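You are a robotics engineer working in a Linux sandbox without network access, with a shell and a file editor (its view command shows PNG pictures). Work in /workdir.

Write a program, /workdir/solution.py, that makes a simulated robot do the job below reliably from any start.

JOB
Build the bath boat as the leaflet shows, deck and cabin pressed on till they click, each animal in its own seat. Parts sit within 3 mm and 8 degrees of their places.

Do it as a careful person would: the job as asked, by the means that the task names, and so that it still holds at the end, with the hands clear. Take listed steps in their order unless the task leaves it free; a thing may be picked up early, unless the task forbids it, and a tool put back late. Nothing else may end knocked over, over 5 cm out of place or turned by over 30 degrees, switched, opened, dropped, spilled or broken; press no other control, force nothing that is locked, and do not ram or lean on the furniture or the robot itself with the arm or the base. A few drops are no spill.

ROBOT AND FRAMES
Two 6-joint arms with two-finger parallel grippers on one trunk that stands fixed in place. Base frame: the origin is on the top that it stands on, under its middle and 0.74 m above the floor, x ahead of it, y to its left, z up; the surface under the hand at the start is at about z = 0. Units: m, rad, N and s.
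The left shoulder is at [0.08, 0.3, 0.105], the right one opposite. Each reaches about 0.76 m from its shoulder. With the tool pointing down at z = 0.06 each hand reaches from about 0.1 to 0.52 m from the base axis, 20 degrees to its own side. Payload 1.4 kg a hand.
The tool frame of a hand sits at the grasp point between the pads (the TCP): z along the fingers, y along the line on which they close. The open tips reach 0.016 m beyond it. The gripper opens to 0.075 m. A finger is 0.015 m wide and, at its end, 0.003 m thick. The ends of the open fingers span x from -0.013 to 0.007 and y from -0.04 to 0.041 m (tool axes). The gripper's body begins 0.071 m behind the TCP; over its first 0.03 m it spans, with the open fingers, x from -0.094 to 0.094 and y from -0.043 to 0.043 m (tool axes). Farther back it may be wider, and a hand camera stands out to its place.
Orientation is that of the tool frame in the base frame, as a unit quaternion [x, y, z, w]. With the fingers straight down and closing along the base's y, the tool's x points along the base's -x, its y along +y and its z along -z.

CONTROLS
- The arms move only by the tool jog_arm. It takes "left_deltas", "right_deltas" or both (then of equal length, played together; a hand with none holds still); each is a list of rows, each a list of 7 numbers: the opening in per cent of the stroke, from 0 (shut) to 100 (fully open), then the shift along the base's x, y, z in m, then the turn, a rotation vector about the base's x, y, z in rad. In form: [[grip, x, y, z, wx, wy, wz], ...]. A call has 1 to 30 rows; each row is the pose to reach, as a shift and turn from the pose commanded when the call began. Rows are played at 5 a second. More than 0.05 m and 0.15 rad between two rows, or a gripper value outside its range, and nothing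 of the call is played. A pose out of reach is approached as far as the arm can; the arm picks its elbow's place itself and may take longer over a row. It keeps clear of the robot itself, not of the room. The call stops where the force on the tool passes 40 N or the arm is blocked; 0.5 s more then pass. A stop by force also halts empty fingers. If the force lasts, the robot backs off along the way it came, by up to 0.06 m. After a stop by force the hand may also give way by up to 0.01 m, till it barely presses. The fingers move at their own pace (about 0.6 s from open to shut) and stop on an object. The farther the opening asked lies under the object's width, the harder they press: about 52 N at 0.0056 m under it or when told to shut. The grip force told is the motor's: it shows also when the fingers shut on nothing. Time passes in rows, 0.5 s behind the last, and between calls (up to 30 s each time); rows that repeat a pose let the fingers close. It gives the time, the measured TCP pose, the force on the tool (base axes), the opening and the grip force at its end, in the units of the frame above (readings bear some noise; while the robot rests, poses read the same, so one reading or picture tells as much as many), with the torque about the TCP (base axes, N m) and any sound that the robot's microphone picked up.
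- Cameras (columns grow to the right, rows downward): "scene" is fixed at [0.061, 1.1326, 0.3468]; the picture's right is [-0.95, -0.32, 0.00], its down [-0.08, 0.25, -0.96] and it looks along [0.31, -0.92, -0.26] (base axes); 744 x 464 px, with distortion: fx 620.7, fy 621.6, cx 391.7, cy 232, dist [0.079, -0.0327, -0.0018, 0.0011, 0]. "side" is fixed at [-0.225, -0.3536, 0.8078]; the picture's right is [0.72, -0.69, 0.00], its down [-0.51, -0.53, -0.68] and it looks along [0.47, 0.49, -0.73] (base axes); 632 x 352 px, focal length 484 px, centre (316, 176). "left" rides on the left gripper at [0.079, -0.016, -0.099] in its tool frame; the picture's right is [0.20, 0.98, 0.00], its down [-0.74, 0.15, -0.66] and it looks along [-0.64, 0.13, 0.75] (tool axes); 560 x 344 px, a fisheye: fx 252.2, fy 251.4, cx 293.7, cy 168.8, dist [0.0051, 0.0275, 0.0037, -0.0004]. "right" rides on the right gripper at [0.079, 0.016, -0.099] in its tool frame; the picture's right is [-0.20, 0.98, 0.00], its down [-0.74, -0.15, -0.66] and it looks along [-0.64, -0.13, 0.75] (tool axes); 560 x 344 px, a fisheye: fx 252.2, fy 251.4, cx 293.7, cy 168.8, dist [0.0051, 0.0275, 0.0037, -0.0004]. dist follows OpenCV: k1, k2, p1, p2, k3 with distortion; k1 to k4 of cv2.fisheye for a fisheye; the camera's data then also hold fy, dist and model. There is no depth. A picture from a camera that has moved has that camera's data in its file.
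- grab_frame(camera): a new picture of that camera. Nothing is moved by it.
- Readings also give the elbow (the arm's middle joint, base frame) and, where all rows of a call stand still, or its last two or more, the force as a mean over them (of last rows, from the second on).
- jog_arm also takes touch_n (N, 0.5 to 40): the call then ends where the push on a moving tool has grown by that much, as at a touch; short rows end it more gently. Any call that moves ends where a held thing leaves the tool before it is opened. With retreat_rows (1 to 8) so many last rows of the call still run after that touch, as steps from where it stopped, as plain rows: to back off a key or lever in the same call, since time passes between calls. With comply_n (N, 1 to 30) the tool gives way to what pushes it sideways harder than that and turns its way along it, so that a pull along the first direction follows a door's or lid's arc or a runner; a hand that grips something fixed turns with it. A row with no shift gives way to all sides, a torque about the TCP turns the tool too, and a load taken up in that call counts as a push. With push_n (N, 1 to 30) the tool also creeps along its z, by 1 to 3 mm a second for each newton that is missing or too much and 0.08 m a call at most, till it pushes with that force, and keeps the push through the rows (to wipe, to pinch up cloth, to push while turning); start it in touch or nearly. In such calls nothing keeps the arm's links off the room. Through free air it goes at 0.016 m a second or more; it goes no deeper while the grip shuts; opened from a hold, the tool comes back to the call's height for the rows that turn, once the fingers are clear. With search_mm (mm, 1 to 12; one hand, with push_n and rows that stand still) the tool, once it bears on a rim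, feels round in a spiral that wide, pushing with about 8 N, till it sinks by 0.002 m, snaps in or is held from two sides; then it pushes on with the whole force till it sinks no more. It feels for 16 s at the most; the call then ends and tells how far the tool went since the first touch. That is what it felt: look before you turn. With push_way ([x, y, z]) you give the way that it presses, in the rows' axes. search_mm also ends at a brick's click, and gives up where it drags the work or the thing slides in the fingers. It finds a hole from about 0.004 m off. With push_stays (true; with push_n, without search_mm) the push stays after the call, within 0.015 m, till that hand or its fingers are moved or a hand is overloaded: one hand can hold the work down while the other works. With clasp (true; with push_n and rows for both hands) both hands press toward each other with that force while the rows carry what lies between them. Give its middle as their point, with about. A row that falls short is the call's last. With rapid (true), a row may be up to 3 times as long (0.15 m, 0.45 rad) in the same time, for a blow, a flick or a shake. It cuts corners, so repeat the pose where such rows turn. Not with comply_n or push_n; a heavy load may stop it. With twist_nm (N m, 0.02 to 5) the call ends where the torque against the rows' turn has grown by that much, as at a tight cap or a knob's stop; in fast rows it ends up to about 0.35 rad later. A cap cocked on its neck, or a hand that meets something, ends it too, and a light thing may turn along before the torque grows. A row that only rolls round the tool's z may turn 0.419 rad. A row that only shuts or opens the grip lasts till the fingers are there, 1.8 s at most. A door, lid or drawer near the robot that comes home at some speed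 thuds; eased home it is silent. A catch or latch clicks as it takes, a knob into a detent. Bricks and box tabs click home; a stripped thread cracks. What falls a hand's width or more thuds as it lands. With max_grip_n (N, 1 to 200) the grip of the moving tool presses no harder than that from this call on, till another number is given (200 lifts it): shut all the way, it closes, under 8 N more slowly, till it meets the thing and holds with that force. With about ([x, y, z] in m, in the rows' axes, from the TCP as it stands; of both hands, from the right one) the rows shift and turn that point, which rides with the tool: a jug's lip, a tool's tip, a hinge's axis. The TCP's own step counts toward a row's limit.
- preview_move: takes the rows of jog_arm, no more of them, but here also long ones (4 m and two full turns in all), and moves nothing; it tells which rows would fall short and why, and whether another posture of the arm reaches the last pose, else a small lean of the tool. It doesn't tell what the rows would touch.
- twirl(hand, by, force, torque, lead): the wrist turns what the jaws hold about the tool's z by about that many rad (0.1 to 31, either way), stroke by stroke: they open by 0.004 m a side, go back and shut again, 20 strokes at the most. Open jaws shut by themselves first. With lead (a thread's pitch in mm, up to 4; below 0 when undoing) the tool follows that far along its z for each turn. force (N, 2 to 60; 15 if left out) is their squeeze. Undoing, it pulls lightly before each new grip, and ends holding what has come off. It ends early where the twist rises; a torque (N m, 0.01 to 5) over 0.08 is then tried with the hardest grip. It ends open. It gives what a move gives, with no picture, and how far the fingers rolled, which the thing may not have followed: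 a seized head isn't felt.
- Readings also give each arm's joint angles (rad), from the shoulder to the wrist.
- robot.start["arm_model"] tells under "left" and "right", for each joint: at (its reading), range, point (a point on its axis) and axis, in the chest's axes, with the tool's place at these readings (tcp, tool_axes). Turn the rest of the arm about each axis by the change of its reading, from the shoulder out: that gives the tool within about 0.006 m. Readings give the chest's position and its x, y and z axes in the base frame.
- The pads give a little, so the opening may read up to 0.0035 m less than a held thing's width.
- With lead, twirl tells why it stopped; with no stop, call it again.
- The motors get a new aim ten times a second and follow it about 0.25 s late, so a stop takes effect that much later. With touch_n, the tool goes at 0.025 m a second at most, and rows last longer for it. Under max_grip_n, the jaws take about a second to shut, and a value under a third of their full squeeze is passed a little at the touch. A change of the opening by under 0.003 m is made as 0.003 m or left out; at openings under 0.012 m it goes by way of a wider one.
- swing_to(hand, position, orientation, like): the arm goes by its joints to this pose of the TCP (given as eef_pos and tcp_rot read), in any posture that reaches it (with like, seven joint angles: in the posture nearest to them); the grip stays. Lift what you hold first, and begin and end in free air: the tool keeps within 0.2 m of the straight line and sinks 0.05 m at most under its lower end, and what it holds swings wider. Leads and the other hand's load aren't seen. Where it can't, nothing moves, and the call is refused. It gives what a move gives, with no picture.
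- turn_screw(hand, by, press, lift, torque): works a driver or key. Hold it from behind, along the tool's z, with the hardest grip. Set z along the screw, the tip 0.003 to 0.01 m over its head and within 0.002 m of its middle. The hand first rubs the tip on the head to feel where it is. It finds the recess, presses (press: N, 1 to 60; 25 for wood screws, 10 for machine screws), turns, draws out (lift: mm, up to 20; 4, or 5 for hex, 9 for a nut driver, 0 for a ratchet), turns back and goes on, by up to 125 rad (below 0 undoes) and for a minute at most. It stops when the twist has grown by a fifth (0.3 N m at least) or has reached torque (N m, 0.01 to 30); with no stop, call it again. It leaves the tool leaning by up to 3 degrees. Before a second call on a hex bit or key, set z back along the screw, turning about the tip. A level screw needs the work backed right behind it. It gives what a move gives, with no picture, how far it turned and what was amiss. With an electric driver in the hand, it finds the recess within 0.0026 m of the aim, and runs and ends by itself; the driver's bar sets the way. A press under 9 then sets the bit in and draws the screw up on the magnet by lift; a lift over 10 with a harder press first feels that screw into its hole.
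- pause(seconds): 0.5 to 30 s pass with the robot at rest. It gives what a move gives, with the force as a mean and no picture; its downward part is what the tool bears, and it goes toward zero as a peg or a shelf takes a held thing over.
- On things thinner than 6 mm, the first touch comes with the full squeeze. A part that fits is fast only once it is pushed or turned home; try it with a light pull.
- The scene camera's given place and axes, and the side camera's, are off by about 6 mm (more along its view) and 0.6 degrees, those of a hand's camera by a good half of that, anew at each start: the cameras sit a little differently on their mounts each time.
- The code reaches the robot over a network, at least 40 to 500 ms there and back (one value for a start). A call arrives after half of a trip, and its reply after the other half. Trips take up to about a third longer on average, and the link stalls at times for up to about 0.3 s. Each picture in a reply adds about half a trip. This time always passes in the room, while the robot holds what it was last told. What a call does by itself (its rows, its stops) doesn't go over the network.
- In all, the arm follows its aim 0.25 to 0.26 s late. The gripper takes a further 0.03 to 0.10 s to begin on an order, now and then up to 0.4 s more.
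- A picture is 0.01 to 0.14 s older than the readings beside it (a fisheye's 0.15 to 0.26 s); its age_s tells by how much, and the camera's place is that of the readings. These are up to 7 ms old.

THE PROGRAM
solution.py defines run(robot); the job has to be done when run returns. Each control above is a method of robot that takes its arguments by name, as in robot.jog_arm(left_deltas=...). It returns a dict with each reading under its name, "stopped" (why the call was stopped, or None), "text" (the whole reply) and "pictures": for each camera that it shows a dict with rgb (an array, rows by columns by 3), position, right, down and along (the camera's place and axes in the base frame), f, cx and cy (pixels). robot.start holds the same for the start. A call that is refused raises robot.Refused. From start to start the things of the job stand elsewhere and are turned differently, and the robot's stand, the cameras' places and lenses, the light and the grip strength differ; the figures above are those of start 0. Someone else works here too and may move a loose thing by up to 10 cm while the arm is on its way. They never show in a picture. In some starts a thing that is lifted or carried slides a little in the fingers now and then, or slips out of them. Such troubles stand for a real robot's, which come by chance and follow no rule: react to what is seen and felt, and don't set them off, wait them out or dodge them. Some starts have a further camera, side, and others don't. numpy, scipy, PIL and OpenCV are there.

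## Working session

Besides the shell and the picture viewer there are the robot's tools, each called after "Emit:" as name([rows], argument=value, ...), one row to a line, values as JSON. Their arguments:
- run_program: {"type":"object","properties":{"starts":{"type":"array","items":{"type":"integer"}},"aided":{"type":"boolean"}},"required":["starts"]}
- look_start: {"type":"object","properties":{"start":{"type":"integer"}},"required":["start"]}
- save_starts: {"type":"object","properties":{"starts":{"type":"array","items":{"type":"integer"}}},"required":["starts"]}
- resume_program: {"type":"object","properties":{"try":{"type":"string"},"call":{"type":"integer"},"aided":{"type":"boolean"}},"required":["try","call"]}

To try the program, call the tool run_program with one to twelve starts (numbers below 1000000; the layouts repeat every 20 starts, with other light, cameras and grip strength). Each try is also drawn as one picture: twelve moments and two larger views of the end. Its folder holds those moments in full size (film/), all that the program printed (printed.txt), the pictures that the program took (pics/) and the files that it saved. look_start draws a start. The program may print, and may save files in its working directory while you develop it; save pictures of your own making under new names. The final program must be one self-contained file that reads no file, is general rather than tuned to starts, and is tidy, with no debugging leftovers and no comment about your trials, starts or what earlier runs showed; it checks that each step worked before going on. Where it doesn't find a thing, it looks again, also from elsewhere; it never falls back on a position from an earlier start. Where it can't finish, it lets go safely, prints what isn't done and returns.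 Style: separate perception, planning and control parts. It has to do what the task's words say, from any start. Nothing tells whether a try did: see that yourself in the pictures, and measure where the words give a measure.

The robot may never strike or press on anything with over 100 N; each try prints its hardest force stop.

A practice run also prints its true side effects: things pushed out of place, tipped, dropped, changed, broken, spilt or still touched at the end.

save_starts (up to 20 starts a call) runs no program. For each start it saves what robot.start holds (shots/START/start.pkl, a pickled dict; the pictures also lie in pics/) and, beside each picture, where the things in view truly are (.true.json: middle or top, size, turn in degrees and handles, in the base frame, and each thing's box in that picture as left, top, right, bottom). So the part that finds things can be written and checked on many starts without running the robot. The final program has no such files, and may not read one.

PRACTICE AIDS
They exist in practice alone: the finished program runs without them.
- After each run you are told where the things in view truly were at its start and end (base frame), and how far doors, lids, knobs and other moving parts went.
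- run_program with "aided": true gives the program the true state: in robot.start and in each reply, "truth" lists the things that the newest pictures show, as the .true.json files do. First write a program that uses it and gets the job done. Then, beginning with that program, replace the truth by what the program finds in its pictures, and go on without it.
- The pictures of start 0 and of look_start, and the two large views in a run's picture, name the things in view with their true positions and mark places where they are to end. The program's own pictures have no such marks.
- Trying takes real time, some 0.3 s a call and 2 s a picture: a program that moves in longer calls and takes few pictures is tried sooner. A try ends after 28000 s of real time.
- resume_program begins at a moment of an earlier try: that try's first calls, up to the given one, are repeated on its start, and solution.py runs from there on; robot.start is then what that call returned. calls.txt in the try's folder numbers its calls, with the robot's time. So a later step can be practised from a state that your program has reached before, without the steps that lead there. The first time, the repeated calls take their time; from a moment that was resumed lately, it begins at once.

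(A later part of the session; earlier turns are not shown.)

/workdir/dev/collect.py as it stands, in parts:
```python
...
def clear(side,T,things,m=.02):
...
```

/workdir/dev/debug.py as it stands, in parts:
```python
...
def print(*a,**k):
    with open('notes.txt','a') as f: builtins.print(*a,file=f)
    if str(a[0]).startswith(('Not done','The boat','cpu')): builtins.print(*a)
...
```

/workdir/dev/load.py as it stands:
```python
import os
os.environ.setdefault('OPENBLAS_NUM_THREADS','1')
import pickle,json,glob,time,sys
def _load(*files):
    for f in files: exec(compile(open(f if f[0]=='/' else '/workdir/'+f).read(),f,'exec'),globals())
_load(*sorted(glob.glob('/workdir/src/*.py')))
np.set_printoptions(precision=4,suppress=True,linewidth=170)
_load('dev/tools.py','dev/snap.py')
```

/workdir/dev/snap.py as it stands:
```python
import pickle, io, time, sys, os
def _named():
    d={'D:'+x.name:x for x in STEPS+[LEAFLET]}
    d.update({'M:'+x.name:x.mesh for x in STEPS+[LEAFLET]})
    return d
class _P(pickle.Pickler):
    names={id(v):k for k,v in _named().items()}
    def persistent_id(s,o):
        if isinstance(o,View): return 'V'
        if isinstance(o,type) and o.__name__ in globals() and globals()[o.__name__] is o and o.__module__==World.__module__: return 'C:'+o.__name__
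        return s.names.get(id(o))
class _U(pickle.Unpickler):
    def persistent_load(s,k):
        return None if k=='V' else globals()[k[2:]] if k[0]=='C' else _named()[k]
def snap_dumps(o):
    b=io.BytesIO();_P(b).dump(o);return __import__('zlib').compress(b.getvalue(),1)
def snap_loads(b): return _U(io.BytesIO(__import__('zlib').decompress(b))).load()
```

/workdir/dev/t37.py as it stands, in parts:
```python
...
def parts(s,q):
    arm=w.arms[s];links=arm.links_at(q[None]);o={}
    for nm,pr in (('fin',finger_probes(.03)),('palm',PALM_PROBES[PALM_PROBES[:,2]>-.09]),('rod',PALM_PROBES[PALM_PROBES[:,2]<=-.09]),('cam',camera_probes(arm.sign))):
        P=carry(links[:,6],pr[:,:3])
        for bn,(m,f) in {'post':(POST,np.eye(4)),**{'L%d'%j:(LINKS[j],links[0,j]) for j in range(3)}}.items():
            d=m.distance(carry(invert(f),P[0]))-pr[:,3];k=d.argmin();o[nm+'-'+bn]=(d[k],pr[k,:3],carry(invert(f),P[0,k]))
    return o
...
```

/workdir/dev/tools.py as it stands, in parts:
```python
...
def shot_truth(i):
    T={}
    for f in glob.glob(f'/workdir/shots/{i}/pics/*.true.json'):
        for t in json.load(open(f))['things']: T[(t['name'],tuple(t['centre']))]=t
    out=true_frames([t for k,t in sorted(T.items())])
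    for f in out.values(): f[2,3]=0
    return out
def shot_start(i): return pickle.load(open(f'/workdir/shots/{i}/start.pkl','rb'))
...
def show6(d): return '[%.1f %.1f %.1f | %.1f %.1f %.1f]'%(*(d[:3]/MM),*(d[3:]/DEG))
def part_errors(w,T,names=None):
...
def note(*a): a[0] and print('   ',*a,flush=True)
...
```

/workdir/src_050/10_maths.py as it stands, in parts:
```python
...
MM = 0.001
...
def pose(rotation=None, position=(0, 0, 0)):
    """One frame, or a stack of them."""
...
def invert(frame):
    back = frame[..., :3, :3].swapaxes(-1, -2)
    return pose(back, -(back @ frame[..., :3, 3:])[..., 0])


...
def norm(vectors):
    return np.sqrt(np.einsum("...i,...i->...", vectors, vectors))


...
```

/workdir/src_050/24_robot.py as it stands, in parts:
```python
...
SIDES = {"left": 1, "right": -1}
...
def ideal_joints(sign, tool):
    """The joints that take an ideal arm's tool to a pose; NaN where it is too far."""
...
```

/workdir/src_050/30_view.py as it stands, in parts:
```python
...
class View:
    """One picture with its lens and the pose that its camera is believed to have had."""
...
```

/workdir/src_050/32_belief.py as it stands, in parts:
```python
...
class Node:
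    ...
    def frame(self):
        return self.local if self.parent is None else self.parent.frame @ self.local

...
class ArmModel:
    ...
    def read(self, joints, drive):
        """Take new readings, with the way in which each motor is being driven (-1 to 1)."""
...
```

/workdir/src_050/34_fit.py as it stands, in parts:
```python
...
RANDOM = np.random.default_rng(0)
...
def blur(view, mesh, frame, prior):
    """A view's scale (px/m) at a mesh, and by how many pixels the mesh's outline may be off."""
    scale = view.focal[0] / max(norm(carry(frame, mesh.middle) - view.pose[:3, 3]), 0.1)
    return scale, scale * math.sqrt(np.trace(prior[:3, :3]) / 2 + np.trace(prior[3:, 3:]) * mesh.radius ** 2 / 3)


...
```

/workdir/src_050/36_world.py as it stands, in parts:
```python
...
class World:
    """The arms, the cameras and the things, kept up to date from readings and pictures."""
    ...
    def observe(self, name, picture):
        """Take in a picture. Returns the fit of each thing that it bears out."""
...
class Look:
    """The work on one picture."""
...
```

```bash
cd /workdir && ls runs | grep -E "^05[0-6]" | tr '\n' ' '; df -h /workdir | tail -1; sed -n 110,242p src/35_detect.py
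```

```text
050_start300 050_start301 050_start302 050_start303 050_start304 051_start305 051_start306 051_start307 051_start308 051_start309 052_start310 052_start311 052_start312 052_start313 052_start314 053_start315 053_start316 053_start317 053_start318 053_start319 054_start320 054_start321 054_start322 054_start323 054_start324 055_start325 055_start326 055_start327 055_start328 055_start329 056_start330 056_start331 056_start332 056_start333 056_start334 /dev/vda        252G   21G   61G  26% /
            patch = max((largest_patch(mask & free) for mask in masks.values()), key=np.sum)
            if patch.sum() < 4:
                return
            fit = self._explain(patch, [mesh for mesh in meshes if np.sum(masks[mesh] & patch) > 0.3 * patch.sum()])
            if fit is not None:
                self.backdrop.add([(fit.mesh, fit.frame)])
                yield fit
            if np.mean(self.backdrop.taken[patch]) < 0.15:
                self.open &= ~patch

    def _explain(self, patch, rivals):
        """The fit of the mesh that best accounts for a patch, if any does."""
        proposals = [(*anneal(functools.partial(self.backdrop.scores, mesh, unseen=-0.2),
                              lined_up(self.backdrop, patch, mesh, any_headings(300)), steps_for(mesh, 0),
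                              rounds=7, crowd=120), mesh) for mesh in rivals]
        best = min(max(score for _, score, _ in proposals), patch.sum() * Backdrop.STRIDE ** 2)
        fits = [Fit(self.view, self.backdrop.bodies, mesh, frame, self.camera_doubt(frame[:3, 3]) + lying(3, 10), frame)
                for frame, score, mesh in proposals if score > max(0.7 * best, 12)]
        return max(filter(self._is_new, fits), key=lambda fit: fit.merit, default=None)

    def _is_new(self, fit):
        """Whether a fit shows a thing, and not one that is known."""
        return (fit.support > 0.28 and fit.fill > 0.1 and fit.on_table > 0.3
                and all(norm((fit.frame - frame)[:3, 3]) > 0.012 for mesh, frame in fit.others if mesh is fit.mesh))


class Relief:
    """How high some things stand over the table."""

    CORNER, CELL, SHAPE = (-0.4, -1.2), 2 * MM, (750, 1200)

    def __init__(self, bodies):
        self.heights = np.zeros(self.SHAPE, np.float32)
        for mesh, frame in bodies:
            points = carry(frame, mesh.dots(0.8 * self.CELL))
            np.maximum.at(self.heights, self._cells(points), points[:, 2])

    def _cells(self, points):
        cells = np.clip((points[..., :2] - self.CORNER) / self.CELL, 0, np.subtract(self.SHAPE, 1)).astype(np.intp)
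        return cells[..., 0], cells[..., 1]

    def settle(self, mesh, frames):
        """The poses raised or lowered until the mesh lies on what is under it."""
        points = carry(frames, mesh.dots(2 * MM + mesh.radius / 15))
        return pose(None, np.outer(np.max(self.heights[self._cells(points)] - points[..., 2], 1), UP)) @ frames

    def props(self, mesh, frame):
        """Whether there is anything under a mesh that it could lean on."""
        return self.heights[self._cells(carry(frame, mesh.dots(3 * MM)))].any()


class FallenSearch(Search):
    """Finds a thing that may lie anyhow, also on other things, with the help of the views before."""

    PATCHES = 5

    def __init__(self, backdrops, relief, seats, allowed, camera_doubt):
        super().__init__(backdrops[-1], allowed, camera_doubt)
        self.backdrops, self.relief, self.seats = backdrops, relief, seats

    def _explain(self, patch, rivals):
        mesh, = rivals
        proposals = self._propose(mesh, patch)
        best = max(score for _, score in proposals)
        refined = [self._refine(mesh, frame) for frame, score in proposals if score > max(0.5 * best, 12)]
        fit, merit = max(refined, key=lambda pair: pair[1], default=(None, 0))
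        note("      rivals", [(round(m), round(f.frame[2, 2], 2)) for f, m in refined], [round(max(s, -999)) for _, s in proposals])
        return fit if merit > 0 and self._is_new(fit) else None

    def _propose(self, mesh, patch, count=900):
        """Poses that account for a patch, with their scores: upright, at rest, tilted or in the seat."""
        def score(frames):
            total = sum(backdrop.scores(mesh, frames, -0.2 * (backdrop is self.backdrop))
                        for backdrop in self.backdrops)
            return np.where(mesh.mirrors & (frames[:, 2, 2] < 0.7), -np.inf, total)

        settle, proposals = functools.partial(self.relief.settle, mesh), []
        for rests, tilt in [(mesh.rests[:1], 0), (mesh.rests[:1], 8)] + [(mesh.rests, tilt) for tilt in (0, 0, 12, 50)]:
            heights = RANDOM.uniform(-0.05, 0.09, count).clip(0)
            frames = pose(rot_exp(RANDOM.normal(0, tilt * DEG, (count, 3))), np.outer(heights, UP))
            frames = lined_up(self.backdrop, patch, mesh, frames @ any_headings(count) @ RANDOM.choice(rests, count))
            proposals.append(anneal(score, settle(frames), steps_for(mesh, tilt / 2.5), 8, 120, settle))
        return proposals + [anneal(score, seat @ pose(rot_z(np.arange(24) * 15 * DEG)), root(spread(1, 4)), 4)
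                            for seat in self.seats]

    def _refine(self, mesh, frame):
        """Fit a mesh to each view in turn, twice over. Returns the last fit and the merit of all."""
        doubt, fits = spread(2, 8), []
        for backdrop in self.backdrops * 2:
            fit = Fit(backdrop.view, backdrop.bodies, mesh, frame, doubt + spread(0.7, 1), frame, (5, 3, 2))
            fits.append(fit)
            if fit.support > 0.2:
                frame, doubt = fit.frame, np.linalg.inv(np.linalg.inv(fit.prior) + fit.information)
        fits = fits[len(self.backdrops):]
        merit = sum(fit.outline * (fit.support - 0.15 + 0.2 * fit.fill) for fit in fits)
        denied = np.mean([fit.support < 0.22 for fit in fits if fit.plain] or [0]) > 0.4
        if denied or mesh.mirrors and frame[2, 2] < 0.97 and not self.relief.props(mesh, frame):
            return fits[-1], 0
        lift = abs(frame[2, 3] - self.relief.settle(mesh, frame[None])[0, 2, 3])
        return fits[-1], merit * (1 + 0.05 * standing(frame)) / (1 + lift / 0.1)


def depth_within(sides, points):
    """How far points lie within a convex outline, seen from above."""
    return functools.reduce(np.minimum, (-(points[..., :2] @ side[:2]) - side[2] for side in sides))


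class TableMap:
    """Where the table has been seen."""

    CELL = 0.01

    def __init__(self):
        x, y = np.meshgrid(np.arange(-0.5, 1.1, self.CELL), np.arange(-1.2, 1.2, self.CELL), indexing="ij")
        self.points = np.stack([x, y, np.zeros_like(x)], -1)
        self.votes = np.zeros(x.shape)
        self.known = np.array([(x, 0.33 * sign) for x in (0.03, 0.1) for sign in BOTH] + [(0, 0)])  # what it bears
        self.sides = ConvexHull(self.known).equations

    def take_in(self, backdrop):
        gap = self.points - backdrop.view.pose[:3, 3]
        self.votes += backdrop.table_votes(self.points) * np.minimum(-gap[..., 2] / norm(gap) ** 3, 5)
        top = largest_patch(ndimage.binary_opening(self.votes > 0.1, np.ones((3, 3))))
        self.sides = ConvexHull(np.r_[self.points[top][:, :2], self.known]).equations

    def inside(self, points):
        """How far points lie within what looks like the table."""
        return depth_within(self.sides, points)

    def surely_inside(self, points, things):
        """How far points lie within the ground between all that stands or stood on the table."""
        ground = np.concatenate([self.known] + [thing.footprint for thing in things if thing.loose])
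        return depth_within(ConvexHull(ground).equations, points)
```

```bash
cd /workdir/dev && cat > e151.py <<'EOF'
# survey replays: e151.py TAG SEEDS STARTS [patch.py] ; prints the worst disagreement between neighbouring parts
from load import *
import load
from PIL import Image
tag=sys.argv[1];seeds=eval(sys.argv[2]);starts=eval(sys.argv[3]);V='-v' in sys.argv
for f in sys.argv[4:]:
    if f.endswith('.py'): load._load('dev/'+f)
NOTES=[]
load.note=lambda *a:(NOTES.append(a[0]),V and a[0] and print('     ',*a))
def pic(f):
    d=json.load(open(f[:-4]+'.json'));d['rgb']=np.array(Image.open(f).convert('RGB'));return d
num=lambda f:int(os.path.basename(f).split('_')[0])
def errs(w,T):
    E={}
    for n,p in w.parts.items():
        if p.found:
            c=[k for k in T if k.split()[-1]==n.split()[-1]]
            if c:
                k=min(c,key=lambda k:norm(T[k][:2,3]-p.frame[:2,3]));E[n]=(p.frame[:2,3],p.frame[:2,3]-T[k][:2,3])
    return E
for st in starts:
  run=glob.glob('/workdir/runs/05[0-6]_start%d'%st)[0];T=shot_truth(st)
  for seed in seeds:
    load.RANDOM.bit_generator.state=np.random.default_rng(seed).bit_generator.state;NOTES.clear();t0=time.time()
    s=shot_start(st)
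    for cam in s['pictures']: s['pictures'][cam]={**s['pictures'][cam],**pic(run+'/pics/000_%s.png'%cam)}
    w=load.World(s)
    def show(t,k):
        if V: print(t,'fits',','.join('%s%d'%(x.name.split()[-1][:3],f.support*100) for x,f in k.fits.items()),'DEN',[x.name for x in k.denied],'|',part_errors(w,T),flush=True)
    for name,p in sorted(s['pictures'].items(),key=lambda i:i[0] in SIDES): show(name,w.observe(name,p))
    n=0
    for f in sorted(glob.glob(run+'/pics/*.png'),key=num):
        if num(f)>0:
            name=os.path.basename(f)[:-4].split('_')[1];p=pic(f);arm=w.arms[name]
            tool=View(p).pose@invert(w.cameras[name].mount)
            if tool[2,3]<0.105 or n>=14: break
            j=ideal_joints(arm.sign,tool);arm.read(j,np.sign(j-arm.joints));n+=1
            show(os.path.basename(f),w.observe(name,p))
    E=errs(w,T);pairs=sorted(((norm(E[a][1]-E[b][1])/MM,a,b) for a in E for b in E if a<b and norm(E[a][0]-E[b][0])<0.35 and max(norm(E[a][1]),norm(E[b][1]))<0.05),reverse=True)
    print('%s %d seed%d pics%d found%d far%d worst %.0f %s/%s  p90 %.1f rec%d %.0fs'%(tag,st,seed,n,len(E),sum(norm(e[1])>0.05 for e in E.values()),*pairs[0],np.percentile([p[0] for p in pairs],90),NOTES.count('recovered'),time.time()-t0),flush=True)
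EOF
(python3 e151.py base "[0,1]" "range(300,335,2)" > a.out 2>&1 &) ; timeout 570 python3 e151.py base "[0,1]" "range(301,335,2)" > b.out 2>&1; sort a.out b.out
```

```text
base 300 seed0 pics4 found14 far0 worst 5 lion/mast  p90 4.0 rec0 22s
base 300 seed1 pics4 found14 far0 worst 37 cabin/lifebuoy  p90 33.0 rec2 19s
base 301 seed0 pics2 found14 far0 worst 15 cabin/fox  p90 6.3 rec2 18s
base 301 seed1 pics2 found12 far0 worst 13 cabin/fox  p90 4.8 rec0 13s
base 302 seed0 pics3 found14 far0 worst 4 hull/roof  p90 3.2 rec0 15s
base 302 seed1 pics3 found14 far0 worst 5 lifebuoy/lion  p90 3.9 rec0 15s
base 303 seed0 pics3 found14 far0 worst 11 aft funnel/cabin  p90 9.2 rec0 16s
base 303 seed1 pics3 found14 far0 worst 10 aft funnel/cabin  p90 9.2 rec0 16s
base 304 seed0 pics8 found14 far0 worst 3 deck/roof  p90 1.9 rec0 24s
base 304 seed1 pics8 found14 far0 worst 2 deck/roof  p90 1.9 rec0 23s
base 305 seed0 pics3 found14 far0 worst 7 ballast/lifebuoy  p90 4.8 rec0 15s
base 305 seed1 pics3 found14 far0 worst 6 ballast/lifebuoy  p90 4.1 rec0 16s
base 306 seed0 pics7 found14 far0 worst 11 roof/wheel  p90 4.9 rec0 19s
base 306 seed1 pics7 found13 far0 worst 10 roof/wheel  p90 5.1 rec0 20s
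base 307 seed0 pics4 found14 far0 worst 8 deck/roof  p90 5.0 rec0 19s
base 307 seed1 pics4 found13 far0 worst 5 deck/roof  p90 2.7 rec0 18s
base 308 seed0 pics7 found14 far0 worst 5 deck/roof  p90 2.7 rec0 19s
base 308 seed1 pics7 found13 far0 worst 5 deck/roof  p90 3.2 rec1 18s
base 309 seed0 pics14 found13 far0 worst 11 hull/roof  p90 6.2 rec0 27s
base 309 seed1 pics14 found13 far0 worst 9 hull/roof  p90 7.7 rec0 25s
base 310 seed0 pics14 found13 far0 worst 4 giraffe/lifebuoy  p90 3.0 rec0 26s
base 310 seed1 pics14 found13 far0 worst 4 fore funnel/hull  p90 2.8 rec0 26s
base 311 seed0 pics5 found14 far0 worst 5 ballast/mast  p90 4.2 rec0 18s
base 311 seed1 pics5 found14 far0 worst 5 ballast/mast  p90 3.9 rec0 19s
base 312 seed0 pics2 found14 far0 worst 6 ballast/lion  p90 4.4 rec0 12s
base 312 seed1 pics2 found14 far0 worst 6 ballast/lion  p90 4.3 rec0 12s
base 313 seed0 pics4 found14 far0 worst 4 deck/roof  p90 3.2 rec0 16s
base 313 seed1 pics4 found14 far0 worst 4 deck/roof  p90 3.4 rec0 16s
base 314 seed0 pics2 found14 far0 worst 7 lion/roof  p90 5.3 rec0 15s
base 314 seed1 pics2 found14 far0 worst 7 lion/roof  p90 5.4 rec0 14s
base 315 seed0 pics7 found14 far0 worst 3 aft funnel/hull  p90 2.8 rec0 22s
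base 315 seed1 pics7 found14 far0 worst 3 hood/hull  p90 2.7 rec0 22s
base 316 seed0 pics5 found13 far0 worst 12 deck/wheel  p90 10.4 rec0 17s
base 316 seed1 pics5 found12 far0 worst 10 lion/wheel  p90 7.5 rec0 17s
base 317 seed0 pics4 found14 far0 worst 5 hull/roof  p90 3.1 rec0 18s
base 317 seed1 pics4 found14 far0 worst 5 hull/roof  p90 3.2 rec0 19s
base 318 seed0 pics4 found14 far0 worst 5 fore funnel/hood  p90 3.8 rec0 19s
base 318 seed1 pics4 found14 far0 worst 4 fore funnel/hood  p90 3.7 rec0 19s
base 319 seed0 pics2 found14 far0 worst 4 fore funnel/roof  p90 2.9 rec0 14s
base 319 seed1 pics2 found13 far0 worst 3 fore funnel/lifebuoy  p90 2.9 rec0 14s
base 320 seed0 pics7 found14 far0 worst 4 fore funnel/roof  p90 2.8 rec0 21s
base 320 seed1 pics7 found14 far0 worst 3 aft funnel/fox  p90 2.3 rec0 20s
base 321 seed0 pics7 found14 far0 worst 4 cabin/giraffe  p90 2.9 rec2 21s
base 321 seed1 pics7 found14 far0 worst 6 cabin/giraffe  p90 3.9 rec0 21s
base 322 seed0 pics2 found14 far0 worst 6 fox/roof  p90 4.4 rec0 11s
base 322 seed1 pics2 found14 far0 worst 5 hood/lion  p90 3.8 rec0 11s
base 323 seed0 pics5 found13 far0 worst 9 ballast/lion  p90 6.9 rec0 19s
base 323 seed1 pics5 found13 far0 worst 9 ballast/lion  p90 7.7 rec0 19s
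base 324 seed0 pics2 found13 far0 worst 8 hull/roof  p90 5.5 rec0 13s
base 324 seed1 pics2 found13 far0 worst 6 hull/roof  p90 4.2 rec0 13s
base 325 seed0 pics6 found14 far0 worst 4 deck/giraffe  p90 2.4 rec0 20s
base 325 seed1 pics6 found14 far0 worst 4 deck/giraffe  p90 2.7 rec0 18s
base 326 seed0 pics7 found14 far0 worst 6 deck/roof  p90 2.8 rec0 19s
base 326 seed1 pics7 found14 far0 worst 5 deck/roof  p90 2.8 rec0 18s
base 327 seed0 pics2 found14 far0 worst 6 deck/roof  p90 3.4 rec0 12s
base 327 seed1 pics2 found14 far0 worst 8 deck/roof  p90 4.9 rec0 12s
base 328 seed0 pics4 found14 far0 worst 3 deck/hull  p90 2.0 rec0 16s
base 328 seed1 pics4 found13 far0 worst 3 ballast/mast  p90 2.4 rec0 16s
base 329 seed0 pics3 found14 far0 worst 13 hood/lifebuoy  p90 10.1 rec0 15s
base 329 seed1 pics3 found14 far1 worst 11 mast/roof  p90 7.4 rec0 15s
base 330 seed0 pics10 found14 far0 worst 32 roof/wheel  p90 10.8 rec4 24s
base 331 seed0 pics4 found14 far0 worst 8 cabin/lifebuoy  p90 5.2 rec0 17s
base 331 seed1 pics4 found14 far0 worst 9 cabin/lifebuoy  p90 4.7 rec0 17s
```

```bash
cd /workdir/dev && cat > p_trace.py <<'EOF'
_upd=Look._update
def _upd2(s,jac,fit,weight=1.0):
    th=[t.name for t in (s.world.leaflet,*s.world.parts.values()) if t.mesh is fit.mesh]
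    note('upd',th,'sup %.2f fill %.2f size %.0f shown %.2f scale %.2f off %.1f surprise %.1f'%(fit.support,fit.fill,fit.size,fit.shown,fit.scale*MM,blur(s.view,fit.mesh,fit.start,fit.prior)[1],fit.surprise),'step',show6(fit.step),'prior',show6(np.sqrt(np.diag(fit.prior))))
    _upd(s,jac,fit,weight)
Look._update=_upd2
EOF
sleep 45; tail -7 a.out; python3 e151.py base "[1]" "[300]" p_trace.py -v | cut -c1-260 & python3 e151.py base "[0]" "[330]" p_trace.py -v > b.out; wait; head -42 b.out | cut -c1-260
```

```text
base 328 seed0 pics4 found14 far0 worst 3 deck/hull  p90 2.0 rec0 16s
base 328 seed1 pics4 found13 far0 worst 3 ballast/mast  p90 2.4 rec0 16s
base 330 seed0 pics10 found14 far0 worst 32 roof/wheel  p90 10.8 rec4 24s
base 330 seed1 pics10 found14 far0 worst 33 roof/wheel  p90 12.2 rec3 26s
base 332 seed0 pics3 found13 far0 worst 5 cabin/deck  p90 4.2 rec0 14s
base 332 seed1 pics3 found14 far0 worst 6 fox/hull  p90 4.6 rec0 13s
base 334 seed0 pics4 found14 far0 worst 21 ballast/deck  p90 16.9 rec0 16s
      upd ['leaflet'] sup 0.42 fill 0.84 size 21185 shown 1.00 scale 0.47 off 14.1 surprise 26.9 step [7.5 -48.0 -7.0 | 0.4 2.1 1.2] prior [25.8 24.2 17.7 | 0.7 0.7 4.1]
scene fits lea42 DEN [] | hull:-- ballast:-- wheel:-- deck:-- hood:-- cabin:-- roof:-- aft funnel:-- fore funnel:-- mast:-- lifebuoy:-- lion:-- giraffe:-- fox:--
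      upd ['leaflet'] sup 0.46 fill 0.75 size 11249 shown 0.70 scale 0.36 off 10.4 surprise 4.4 step [19.4 -16.5 -15.1 | 0.3 0.7 0.9] prior [23.9 25.0 16.4 | 0.7 0.7 3.6]
side fits lea46 DEN [] | hull:-- ballast:-- wheel:-- deck:-- hood:-- cabin:-- roof:-- aft funnel:-- fore funnel:-- mast:-- lifebuoy:-- lion:-- giraffe:-- fox:--
      upd [] sup 0.47 fill 0.96 size 11553 shown 0.54 scale 1.78 off 7.8 surprise 7.4 step [-4.6 1.9 6.3 | 0.3 -0.3 0.3] prior [3.6 3.6 3.5 | 0.4 0.3 0.4]
      upd ['cabin'] sup 0.60 fill 0.83 size 2329 shown 1.00 scale 0.80 off 29.7 surprise 1.2 step [-0.0 -0.0 -1.0 | 1.0 2.4 0.0] prior [37.0 32.7 13.0 | 2.1 2.7 20.2]
      upd ['fox'] sup 0.68 fill 0.83 size 479 shown 0.81 scale 0.72 off 24.1 surprise 0.2 step [-0.2 0.1 -0.3 | -0.0 0.0 4.0] prior [34.2 31.2 0.9 | 0.4 0.4 20.2]
right fits cab60,fox67 DEN [] | hull:-- ballast:-- wheel:-- deck:-- hood:-- cabi(9,-4;-1) roof:-- aft funnel:-- fore funnel:-- mast:-- lifebuoy:-- lion:-- giraffe:-- fox(12,-3;-52)
      upd [] sup 0.51 fill 0.91 size 10071 shown 0.52 scale 1.79 off 7.9 surprise 3.8 step [-2.5 0.3 -1.5 | 0.1 -0.2 0.6] prior [3.6 3.6 3.5 | 0.3 0.3 0.4]
      upd ['cabin'] sup 0.31 fill 0.95 size 64 shown 0.05 scale 0.57 off 15.3 surprise 1.9 step [-23.8 -15.6 17.5 | -2.0 0.4 -1.6] prior [29.7 15.4 17.6 | 2.1 2.7 4.0]
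      turn fox 1 [-0.204  0.    -0.008 -0.029 -0.027 -0.028 -0.022 -0.075 -0.093 -0.098 -0.123 -0.156]
      upd ['fox'] sup 0.30 fill 0.54 size 404 shown 0.68 scale 0.68 off 6.9 surprise 16.0 step [-7.0 29.8 10.1 | 1.1 -4.4 16.6] prior [5.8 10.0 5.6 | 1.2 2.3 13.2]
      upd ['hull'] sup 0.45 fill 0.87 size 16962 shown 0.90 scale 1.14 off 49.5 surprise 51.1 step [-0.0 0.0 -2.3 | 1.8 3.5 0.1] prior [33.0 31.0 8.5 | 1.1 1.7 20.1]
      upd ['deck'] sup 0.53 fill 0.99 size 6468 shown 0.81 scale 0.74 off 31.6 surprise 28.0 step [0.1 0.1 -0.8 | 1.5 1.1 0.0] prior [32.9 30.6 1.9 | 0.3 0.6 20.1]
      upd ['giraffe'] sup 0.47 fill 0.71 size 1554 shown 1.00 scale 1.18 off 37.6 surprise 9.5 step [-0.0 -0.1 -3.4 | 0.6 0.4 8.6] prior [30.9 30.6 1.2 | 0.2 0.3 20.0]
      upd ['aft funnel', 'fore funnel'] sup 0.61 fill 0.65 size 743 shown 1.00 scale 1.12 off 34.7 surprise 0.5 step [-0.0 -0.0 -0.2 | 0.1 0.0 -0.5] prior [31.2 30.5 0.5 | 0.2 0.2 20.0]
      upd ['lifebuoy'] sup 0.73 fill 0.74 size 514 shown 0.82 scale 1.01 off 31.2 surprise 1.9 step [0.0 0.0 -1.0 | 0.1 0.2 0.3] prior [30.9 30.5 0.7 | 0.2 0.2 20.0]
      upd ['lion'] sup 0.66 fill 0.95 size 293 shown 0.45 scale 0.79 off 24.7 surprise 0.3 step [-0.0 -0.0 -0.5 | 0.1 -0.0 -0.7] prior [30.9 30.5 0.9 | 0.2 0.2 20.0]
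left fits cab31,fox30,hul44,dec52,gir46,fun61,lif73,lio65 DEN [] | hull(-10,11;3) ballast:-- wheel:-- deck(-16,20;3) hood:-- cabi(20,-21;-5) roof:-- funn(-7,16;0) fore funnel:-- mast:-- life(-2,17;0) lion(9,15;3) gira(1,14;-9) fox(23,-11;-2)
      upd [] sup 0.56 fill 0.89 size 9378 shown 0.49 scale 1.81 off 0.6 surprise 0.6 step [0.0 -0.0 0.0 | -0.0 0.0 0.1] prior [0.1 0.2 0.2 | 0.2 0.2 0.2]
      upd ['hull'] sup 0.44 fill 0.44 size 5898 shown 0.26 scale 1.15 off 3.6 surprise 1.9 step [-0.8 -0.8 -0.3 | -0.1 0.4 -0.5] prior [3.4 1.7 1.5 | 0.4 0.6 0.6]
      upd ['lifebuoy'] sup 0.70 fill 0.77 size 694 shown 1.00 scale 1.06 off 1.2 surprise 1.2 step [-0.7 -0.8 0.2 | -0.1 0.0 -0.4] prior [1.0 0.9 0.7 | 0.2 0.2 1.0]
      upd ['lion'] sup 0.63 fill 0.61 size 485 shown 1.00 scale 0.64 off 0.9 surprise 1.0 step [-0.9 -0.6 -0.3 | 0.0 0.0 -0.2] prior [1.1 1.1 0.9 | 0.2 0.2 2.1]
      upd ['giraffe'] sup 0.56 fill 0.63 size 341 shown 0.29 scale 0.94 off 0.8 surprise 0.7 step [-0.3 -0.3 -0.2 | -0.0 0.1 0.5] prior [0.6 0.7 0.4 | 0.1 0.2 1.1]
      recovered fox [-12.4 28.8 -0.3 | 0.1 -0.0 15.4]
      upd ['fox'] sup 0.47 fill 0.65 size 418 shown 1.00 scale 0.57 off 4.3 surprise 27.8 step [-12.4 28.8 -0.3 | 0.1 -0.0 15.4] prior [6.1 6.3 0.7 | 0.1 0.2 13.3]
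      upd ['leaflet'] sup 0.64 fill 0.61 size 37599 shown 0.29 scale 1.12 off 21.2 surprise 1.0 step [-4.8 4.4 0.6 | 0.0 -0.1 1.9] prior [17.3 17.2 1.1 | 0.1 0.2 2.8]
      upd ['aft funnel', 'fore funnel'] sup 0.62 fill 0.74 size 414 shown 0.99 scale 0.79 off 24.5 surprise 0.1 step [0.1 0.0 -0.1 | 0.0 -0.0 -0.9] prior [30.7 30.5 0.4 | 0.1 0.2 20.0]
      upd ['ballast'] sup 0.57 fill 0.68 size 715 shown 1.00 scale 0.85 off 26.2 surprise 0.1 step [0.0 -0.0 0.2 | -0.0 -0.0 0.0] prior [30.7 30.5 0.6 | 0.1 0.2 20.0]
      upd ['mast'] sup 0.71 fill 0.80 size 319 shown 1.00 scale 0.67 off 21.3 surprise 0.4 step [0.0 0.0 -0.3 | 0.0 -0.0 1.0] prior [30.7 30.7 0.6 | 0.1 0.2 20.0]
003_left.png fits hul43,lif69,lio62,gir56,fox47,lea64,fun62,bal57,mas71 DEN [] | hull(-5,14;2) ball(4,20;2) wheel:-- deck(-10,20;2) hood:-- cabi(16,-21;-5) roof:-- funn(-4,17;0) funn(0,11;0) mast(-1,7;-13) life(-0,18;0) lion(7,16;2) gira(2,16;-10) fox(8,16;11)
      upd [] sup 0.60 fill 0.85 size 10394 shown 0.50 scale 1.89 off 0.6 surprise 2.6 step [0.1 0.1 0.2 | -0.2 0.1 -0.1] prior [0.1 0.1 0.2 | 0.2 0.2 0.2]
      recovered fore funnel [26.4 -25.4 -6.5 | -0.9 0.8 -16.5]
      upd ['aft funnel', 'fore funnel'] sup 0.67 fill 0.70 size 281 shown 1.00 scale 0.68 off 7.0 surprise 27.1 step [26.4 -25.4 -6.5 | -0.9 0.8 -16.5] prior [8.6 8.9 6.8 | 0.9 0.8 12.9]
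      upd ['ballast'] sup 0.42 fill 0.17 size 272 shown 0.99 scale 0.52 off 3.4 surprise 26.1 step [3.5 -32.8 -5.9 | -1.1 0.9 -4.3] prior [4.2 6.9 4.2 | 0.5 0.6 2.4]
006_right.png fits fun66,bal42 DEN ['giraffe'] | hull(-5,17;1) ball(-0,19;1) wheel:-- deck(-7,20;1) hood:-- cabi(10,-17;1) roof:-- funn(-5,18;0) funn(8,7;0) mast(-3,14;-15) life(-3,18;0) lion(0,19;1) gira(-2,17;-11) fox(0,17;10)
      upd [] sup 0.58 fill 0.80 size 9391 shown 0.49 scale 1.81 off 0.4 surprise 0.6 step [-0.1 -0.0 0.0 | 0.1 -0.0 -0.0] prior [0.1 0.1 0.2 | 0.1 0.1 0.1]
      upd ['hull'] sup 0.45 fill 0.94 size 2271 shown 0.17 scale 0.84 off 5.9 surprise 3.3 step [0.1 -1.6 -2.2 | -1.4 0.0 -0.0] prior [5.5 6.6 4.0 | 0.9 0.9 0.6]
      upd ['deck'] sup 0.58 fill 1.00 size 2196 shown 0.61 scale 0.60 off 1.3 surprise 4.5 step [-1.2 0.5 -1.1 | 0.5 0.3 -0.2] prior [1.6 1.4 1.5 | 0.4 0.3 0.7]
      upd ['roof'] sup 0.69 fill 1.00 size 3760 shown 1.00 scale 1.04 off 33.1 surprise 0.3 step [0.0 0.0 0.6 | 0.0 0.1 -0.0] prior [30.8 30.3 1.1 | 0.2 0.2 20.0]
      upd ['wheel'] sup 0.52 fill 0.91 size 1172 shown 0.94 scale 0.71 off 22.7 surprise 0.5 step [0.0 0.0 0.4 | 0.1 -0.0 -0.0] prior [31.0 30.3 0.6 | 0.2 0.1 20.0]
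010_left.png fits hul44,dec58,roo68,whe51 DEN [] | hull(-4,16;1) ball(-0,18;1) whee(-9,16;1) deck(-7,19;1) hood:-- cabi(10,-17;1) roof(-6,12;1) funn(-4,18;0) funn(9,7;0) mast(-2,13;-15) life(-2,17;0) lion(0,18;1) gira(-2,17;-11) fox(0,17;10)
      upd [] sup 0.58 fill 0.85 size 10387 shown 0.50 scale 1.89 off 0.4 surprise 3.0 step [-0.1 -0.0 0.0 | -0.1 -0.2 -0.1] prior [0.1 0.1 0.1 | 0.1 0.1 0.1]
      upd ['hood'] sup 0.62 fill 0.89 size 3604 shown 1.00 scale 0.83 off 27.1 surprise 1.0 step [0.0 -0.0 1.0 | 0.3 0.0 -0.0] prior [30.7 30.4 2.0 | 0.5 0.7 20.0]
014_right.png fits hoo61 DEN [] | hull(-4,16;1) ball(-0,18;1) whee(-9,16;1) deck(-7,19;1) hood(8,-15;1) cabi(10,-17;1) roof(-6,12;1) funn(-4,17;0) funn(9,6;0) mast(-2,13;-15) life(-3,17;0) lion(0,18;1) gira(-2,17;-11) fox(0,16;10)
base 300 seed1 pics4 found14 far0 worst 37 cabin/lifebuoy  p90 33.0 rec2 22s
scene fits  DEN [] | hull:-- ballast:-- wheel:-- deck:-- hood:-- cabin:-- roof:-- aft funnel:-- fore funnel:-- mast:-- lifebuoy:-- lion:-- giraffe:-- fox:--
      upd ['leaflet'] sup 0.54 fill 0.83 size 11600 shown 1.00 scale 0.31 off 9.1 surprise 16.6 step [14.4 -14.3 -17.3 | -0.5 2.4 0.8] prior [25.1 25.1 15.3 | 0.7 0.7 4.1]
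side fits lea53 DEN [] | hull:-- ballast:-- wheel:-- deck:-- hood:-- cabin:-- roof:-- aft funnel:-- fore funnel:-- mast:-- lifebuoy:-- lion:-- giraffe:-- fox:--
      upd [] sup 0.49 fill 0.90 size 8860 shown 0.48 scale 1.79 off 7.9 surprise 1.1 step [1.1 0.7 0.1 | 0.0 -0.4 -0.0] prior [3.6 3.6 3.5 | 0.4 0.3 0.4]
      upd ['leaflet'] sup 0.72 fill 0.87 size 7825 shown 0.35 scale 0.42 off 16.2 surprise 0.1 step [-1.2 -0.1 -1.7 | -0.5 -0.1 1.0] prior [31.4 32.2 21.4 | 2.6 2.3 5.0]
      upd ['lion'] sup 0.69 fill 0.83 size 1230 shown 1.00 scale 1.11 off 38.2 surprise 1.3 step [0.1 0.0 -5.8 | 1.6 1.9 -0.1] prior [33.5 33.3 8.8 | 2.3 2.1 20.2]
      upd ['fox'] sup 0.54 fill 0.82 size 937 shown 1.00 scale 0.93 off 30.1 surprise 0.7 step [0.0 0.0 -1.0 | 0.0 0.4 0.2] prior [32.7 31.0 1.8 | 0.5 0.7 20.2]
      upd ['aft funnel', 'fore funnel'] sup 0.63 fill 0.79 size 391 shown 0.96 scale 0.79 off 25.1 surprise 0.4 step [1.3 0.7 -0.9 | -0.0 0.2 -1.7] prior [31.7 31.4 1.5 | 0.4 0.4 20.2]
      upd ['lifebuoy'] sup 0.48 fill 0.45 size 171 shown 1.00 scale 0.59 off 19.1 surprise 0.1 step [0.0 0.0 -0.3 | 0.0 0.0 -0.0] prior [33.0 31.6 1.9 | 0.3 0.4 20.2]
right fits lea72,lio68,fox54,fun62,lif48 DEN [] | hull:-- ballast:-- wheel:-- deck:-- hood:-- cabin:-- roof:-- funn(9,12;0) fore funnel:-- mast:-- life(-1,19;0) lion(8,5;3) giraffe:-- fox(-1,7;4)
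      upd [] sup 0.47 fill 0.97 size 12765 shown 0.67 scale 1.79 off 7.9 surprise 8.7 step [-6.3 -1.5 6.8 | -0.0 -0.3 -0.3] prior [3.6 3.6 3.5 | 0.4 0.3 0.4]
      upd ['deck'] sup 0.49 fill 0.95 size 4043 shown 0.61 scale 0.81 off 37.8 surprise 5.6 step [2.5 -0.7 -5.1 | 0.8 5.9 -1.5] prior [37.5 32.7 13.0 | 2.1 2.7 20.2]
left fits dec49 DEN [] | hull:-- ballast:-- wheel:-- deck(22,-1;2) hood:-- cabin:-- roof:-- funn(9,12;0) fore funnel:-- mast:-- life(-1,19;0) lion(8,5;3) giraffe:-- fox(-1,7;4)
      upd [] sup 0.44 fill 0.97 size 9196 shown 0.50 scale 1.78 off 0.6 surprise 1.0 step [-0.0 0.1 -0.0 | 0.1 -0.2 -0.1] prior [0.1 0.2 0.3 | 0.2 0.2 0.2]
      upd ['fox'] sup 0.44 fill 0.75 size 520 shown 0.89 scale 0.89 off 4.5 surprise 4.4 step [2.9 -4.3 -1.3 | -0.1 0.2 -1.5] prior [5.5 3.7 2.4 | 0.6 0.7 1.4]
      upd ['aft funnel', 'fore funnel'] sup 0.51 fill 0.58 size 342 shown 1.00 scale 0.84 off 2.6 surprise 0.5 step [-1.0 -0.3 0.2 | -0.0 -0.2 0.1] prior [1.7 1.5 2.2 | 0.4 0.5 11.0]
      upd ['lifebuoy'] sup 0.53 fill 0.47 size 274 shown 1.00 scale 0.66 off 1.5 surprise 1.0 step [-0.4 -0.4 -1.1 | -0.0 0.2 -0.5] prior [1.9 1.8 1.7 | 0.3 0.4 1.8]
      upd ['hood'] sup 0.58 fill 0.90 size 2078 shown 1.00 scale 0.65 off 21.4 surprise 4.3 step [-0.0 -0.0 4.1 | -0.1 -0.7 -0.0] prior [31.3 31.3 2.1 | 0.3 0.4 20.0]
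      upd ['cabin'] sup 0.47 fill 0.83 size 1359 shown 0.76 scale 0.79 off 25.3 surprise 1.1 step [-0.0 0.0 0.6 | 0.2 0.0 -0.0] prior [31.1 30.8 0.8 | 0.3 0.2 20.0]
      upd ['giraffe'] sup 0.45 fill 0.89 size 765 shown 1.00 scale 0.80 off 25.7 surprise 1.0 step [0.0 0.0 -0.3 | 0.2 0.2 -0.1] prior [31.3 30.8 1.0 | 0.3 0.2 20.0]
      upd ['aft funnel', 'fore funnel'] sup 0.42 fill 0.71 size 334 shown 1.00 scale 0.91 off 28.3 surprise 0.2 step [-0.0 -0.0 0.3 | 0.0 0.0 -4.3] prior [31.0 30.5 0.8 | 0.2 0.2 20.0]
003_right.png fits fox43,fun50,lif52,hoo57,cab47,gir44,fun42 DEN [] | hull:-- ballast:-- wheel:-- deck(22,-1;2) hood(10,12;2) cabi(8,9;1) roof:-- funn(10,7;0) funn(7,4;0) mast:-- life(3,10;0) lion(9,3;2) gira(13,7;4) fox(5,5;2)
      upd [] sup 0.43 fill 0.96 size 9201 shown 0.50 scale 1.78 off 0.5 surprise 0.2 step [-0.0 -0.0 0.1 | 0.0 -0.0 -0.0] prior [0.1 0.2 0.2 | 0.1 0.1 0.2]
      upd ['deck'] sup 0.30 fill 0.51 size 829 shown 0.56 scale 0.45 off 7.0 surprise 12.3 step [7.5 23.3 -4.9 | -0.3 0.8 1.0] prior [18.2 10.8 3.1 | 0.4 0.5 3.0]
      upd ['lifebuoy'] sup 0.66 fill 0.71 size 588 shown 1.00 scale 0.97 off 2.5 surprise 9.8 step [7.7 -1.2 1.7 | -0.2 -0.8 -0.3] prior [2.7 2.2 1.2 | 0.3 0.4 1.1]
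      upd ['hood'] sup 0.42 fill 0.74 size 605 shown 0.23 scale 0.79 off 1.1 surprise 0.8 step [-0.1 -0.4 0.8 | -0.0 -0.1 -0.2] prior [1.3 0.9 1.2 | 0.2 0.2 0.5]
      upd ['hull'] sup 0.44 fill 0.91 size 14171 shown 1.00 scale 0.89 off 37.3 surprise 6.2 step [-0.0 -0.0 1.7 | 0.4 -0.0 0.0] prior [30.6 30.4 0.9 | 0.2 0.2 20.0]
006_right.png fits dec29,lif66,hoo42,hul44 DEN ['leaflet'] | hull(-1,7;0) ballast:-- wheel:-- deck(24,6;1) hood(7,10;2) cabi(5,7;1) roof:-- funn(7,6;0) funn(4,4;0) mast:-- life(2,8;0) lion(6,3;1) gira(9,5;4) fox(2,5;1)
      upd [] sup 0.56 fill 0.96 size 11830 shown 0.62 scale 1.92 off 0.6 surprise 0.8 step [0.1 -0.0 -0.1 | 0.1 0.0 -0.1] prior [0.1 0.2 0.2 | 0.2 0.2 0.2]
      upd ['deck'] sup 0.52 fill 1.00 size 5960 shown 0.95 scale 0.70 off 3.7 surprise 9.5 step [1.8 0.7 -1.7 | 0.6 -1.1 0.6] prior [3.5 4.7 4.0 | 0.6 0.5 0.7]
      upd ['roof'] sup 0.63 fill 1.00 size 3482 shown 1.00 scale 1.02 off 32.4 surprise 0.3 step [-0.0 0.0 0.3 | 0.1 -0.0 -0.0] prior [30.8 30.4 1.2 | 0.3 0.2 20.0]
009_left.png fits dec51,roo62 DEN [] | hull(0,6;1) ballast:-- wheel:-- deck(25,5;1) hood(8,9;2) cabi(6,7;1) roof(22,6;1) funn(8,5;0) funn(5,3;0) mast:-- life(3,7;0) lion(7,2;1) gira(10,5;4) fox(3,4;1)
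      upd [] sup 0.55 fill 0.93 size 11831 shown 0.62 scale 1.92 off 0.5 surprise 0.4 step [-0.0 -0.0 -0.0 | -0.0 0.1 -0.0] prior [0.1 0.1 0.2 | 0.1 0.1 0.1]
      upd ['deck'] sup 0.53 fill 0.99 size 9600 shown 0.73 scale 0.86 off 2.5 surprise 20.0 step [-0.3 1.6 5.6 | -0.9 -0.1 -0.3] prior [2.4 2.0 2.1 | 0.4 0.4 0.4]
      upd ['hull'] sup 0.40 fill 0.66 size 4524 shown 0.96 scale 0.52 off 2.2 surprise 15.4 step [3.5 1.1 3.8 | -0.8 -0.4 0.1] prior [4.8 2.6 1.6 | 0.3 0.2 1.0]
      upd ['roof'] sup 0.74 fill 1.00 size 3474 shown 1.00 scale 0.99 off 0.9 surprise 2.9 step [0.9 0.7 0.6 | 0.1 0.1 -0.5] prior [0.7 0.7 0.7 | 0.2 0.2 0.5]
      recovered cabin [6.8 1.4 0.1 | -0.0 -0.0 11.7]
      upd ['cabin'] sup 0.36 fill 0.24 size 143 shown 0.36 scale 0.36 off 2.9 surprise 2.2 step [6.8 1.4 0.1 | -0.0 -0.0 11.7] prior [6.3 6.2 1.0 | 0.1 0.2 12.0]
      recovered fox [18.8 -2.0 0.2 | -0.0 -0.0 -0.4]
      upd ['fox'] sup 0.49 fill 0.64 size 168 shown 1.00 scale 0.39 off 2.8 surprise 9.2 step [18.8 -2.0 0.2 | -0.0 -0.0 -0.4] prior [6.2 6.2 1.0 | 0.1 0.2 12.1]
      upd ['lion'] sup 0.63 fill 0.49 size 114 shown 1.00 scale 0.31 off 0.7 surprise 26.3 step [13.1 -1.3 -0.9 | 0.1 -0.1 0.5] prior [2.6 1.8 1.2 | 0.1 0.2 1.3]
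      upd ['wheel'] sup 0.49 fill 0.84 size 1074 shown 1.00 scale 0.64 off 20.2 surprise 0.0 step [-0.0 0.0 -0.1 | 0.0 0.0 -0.0] prior [30.5 30.3 0.4 | 0.1 0.2 20.0]
```

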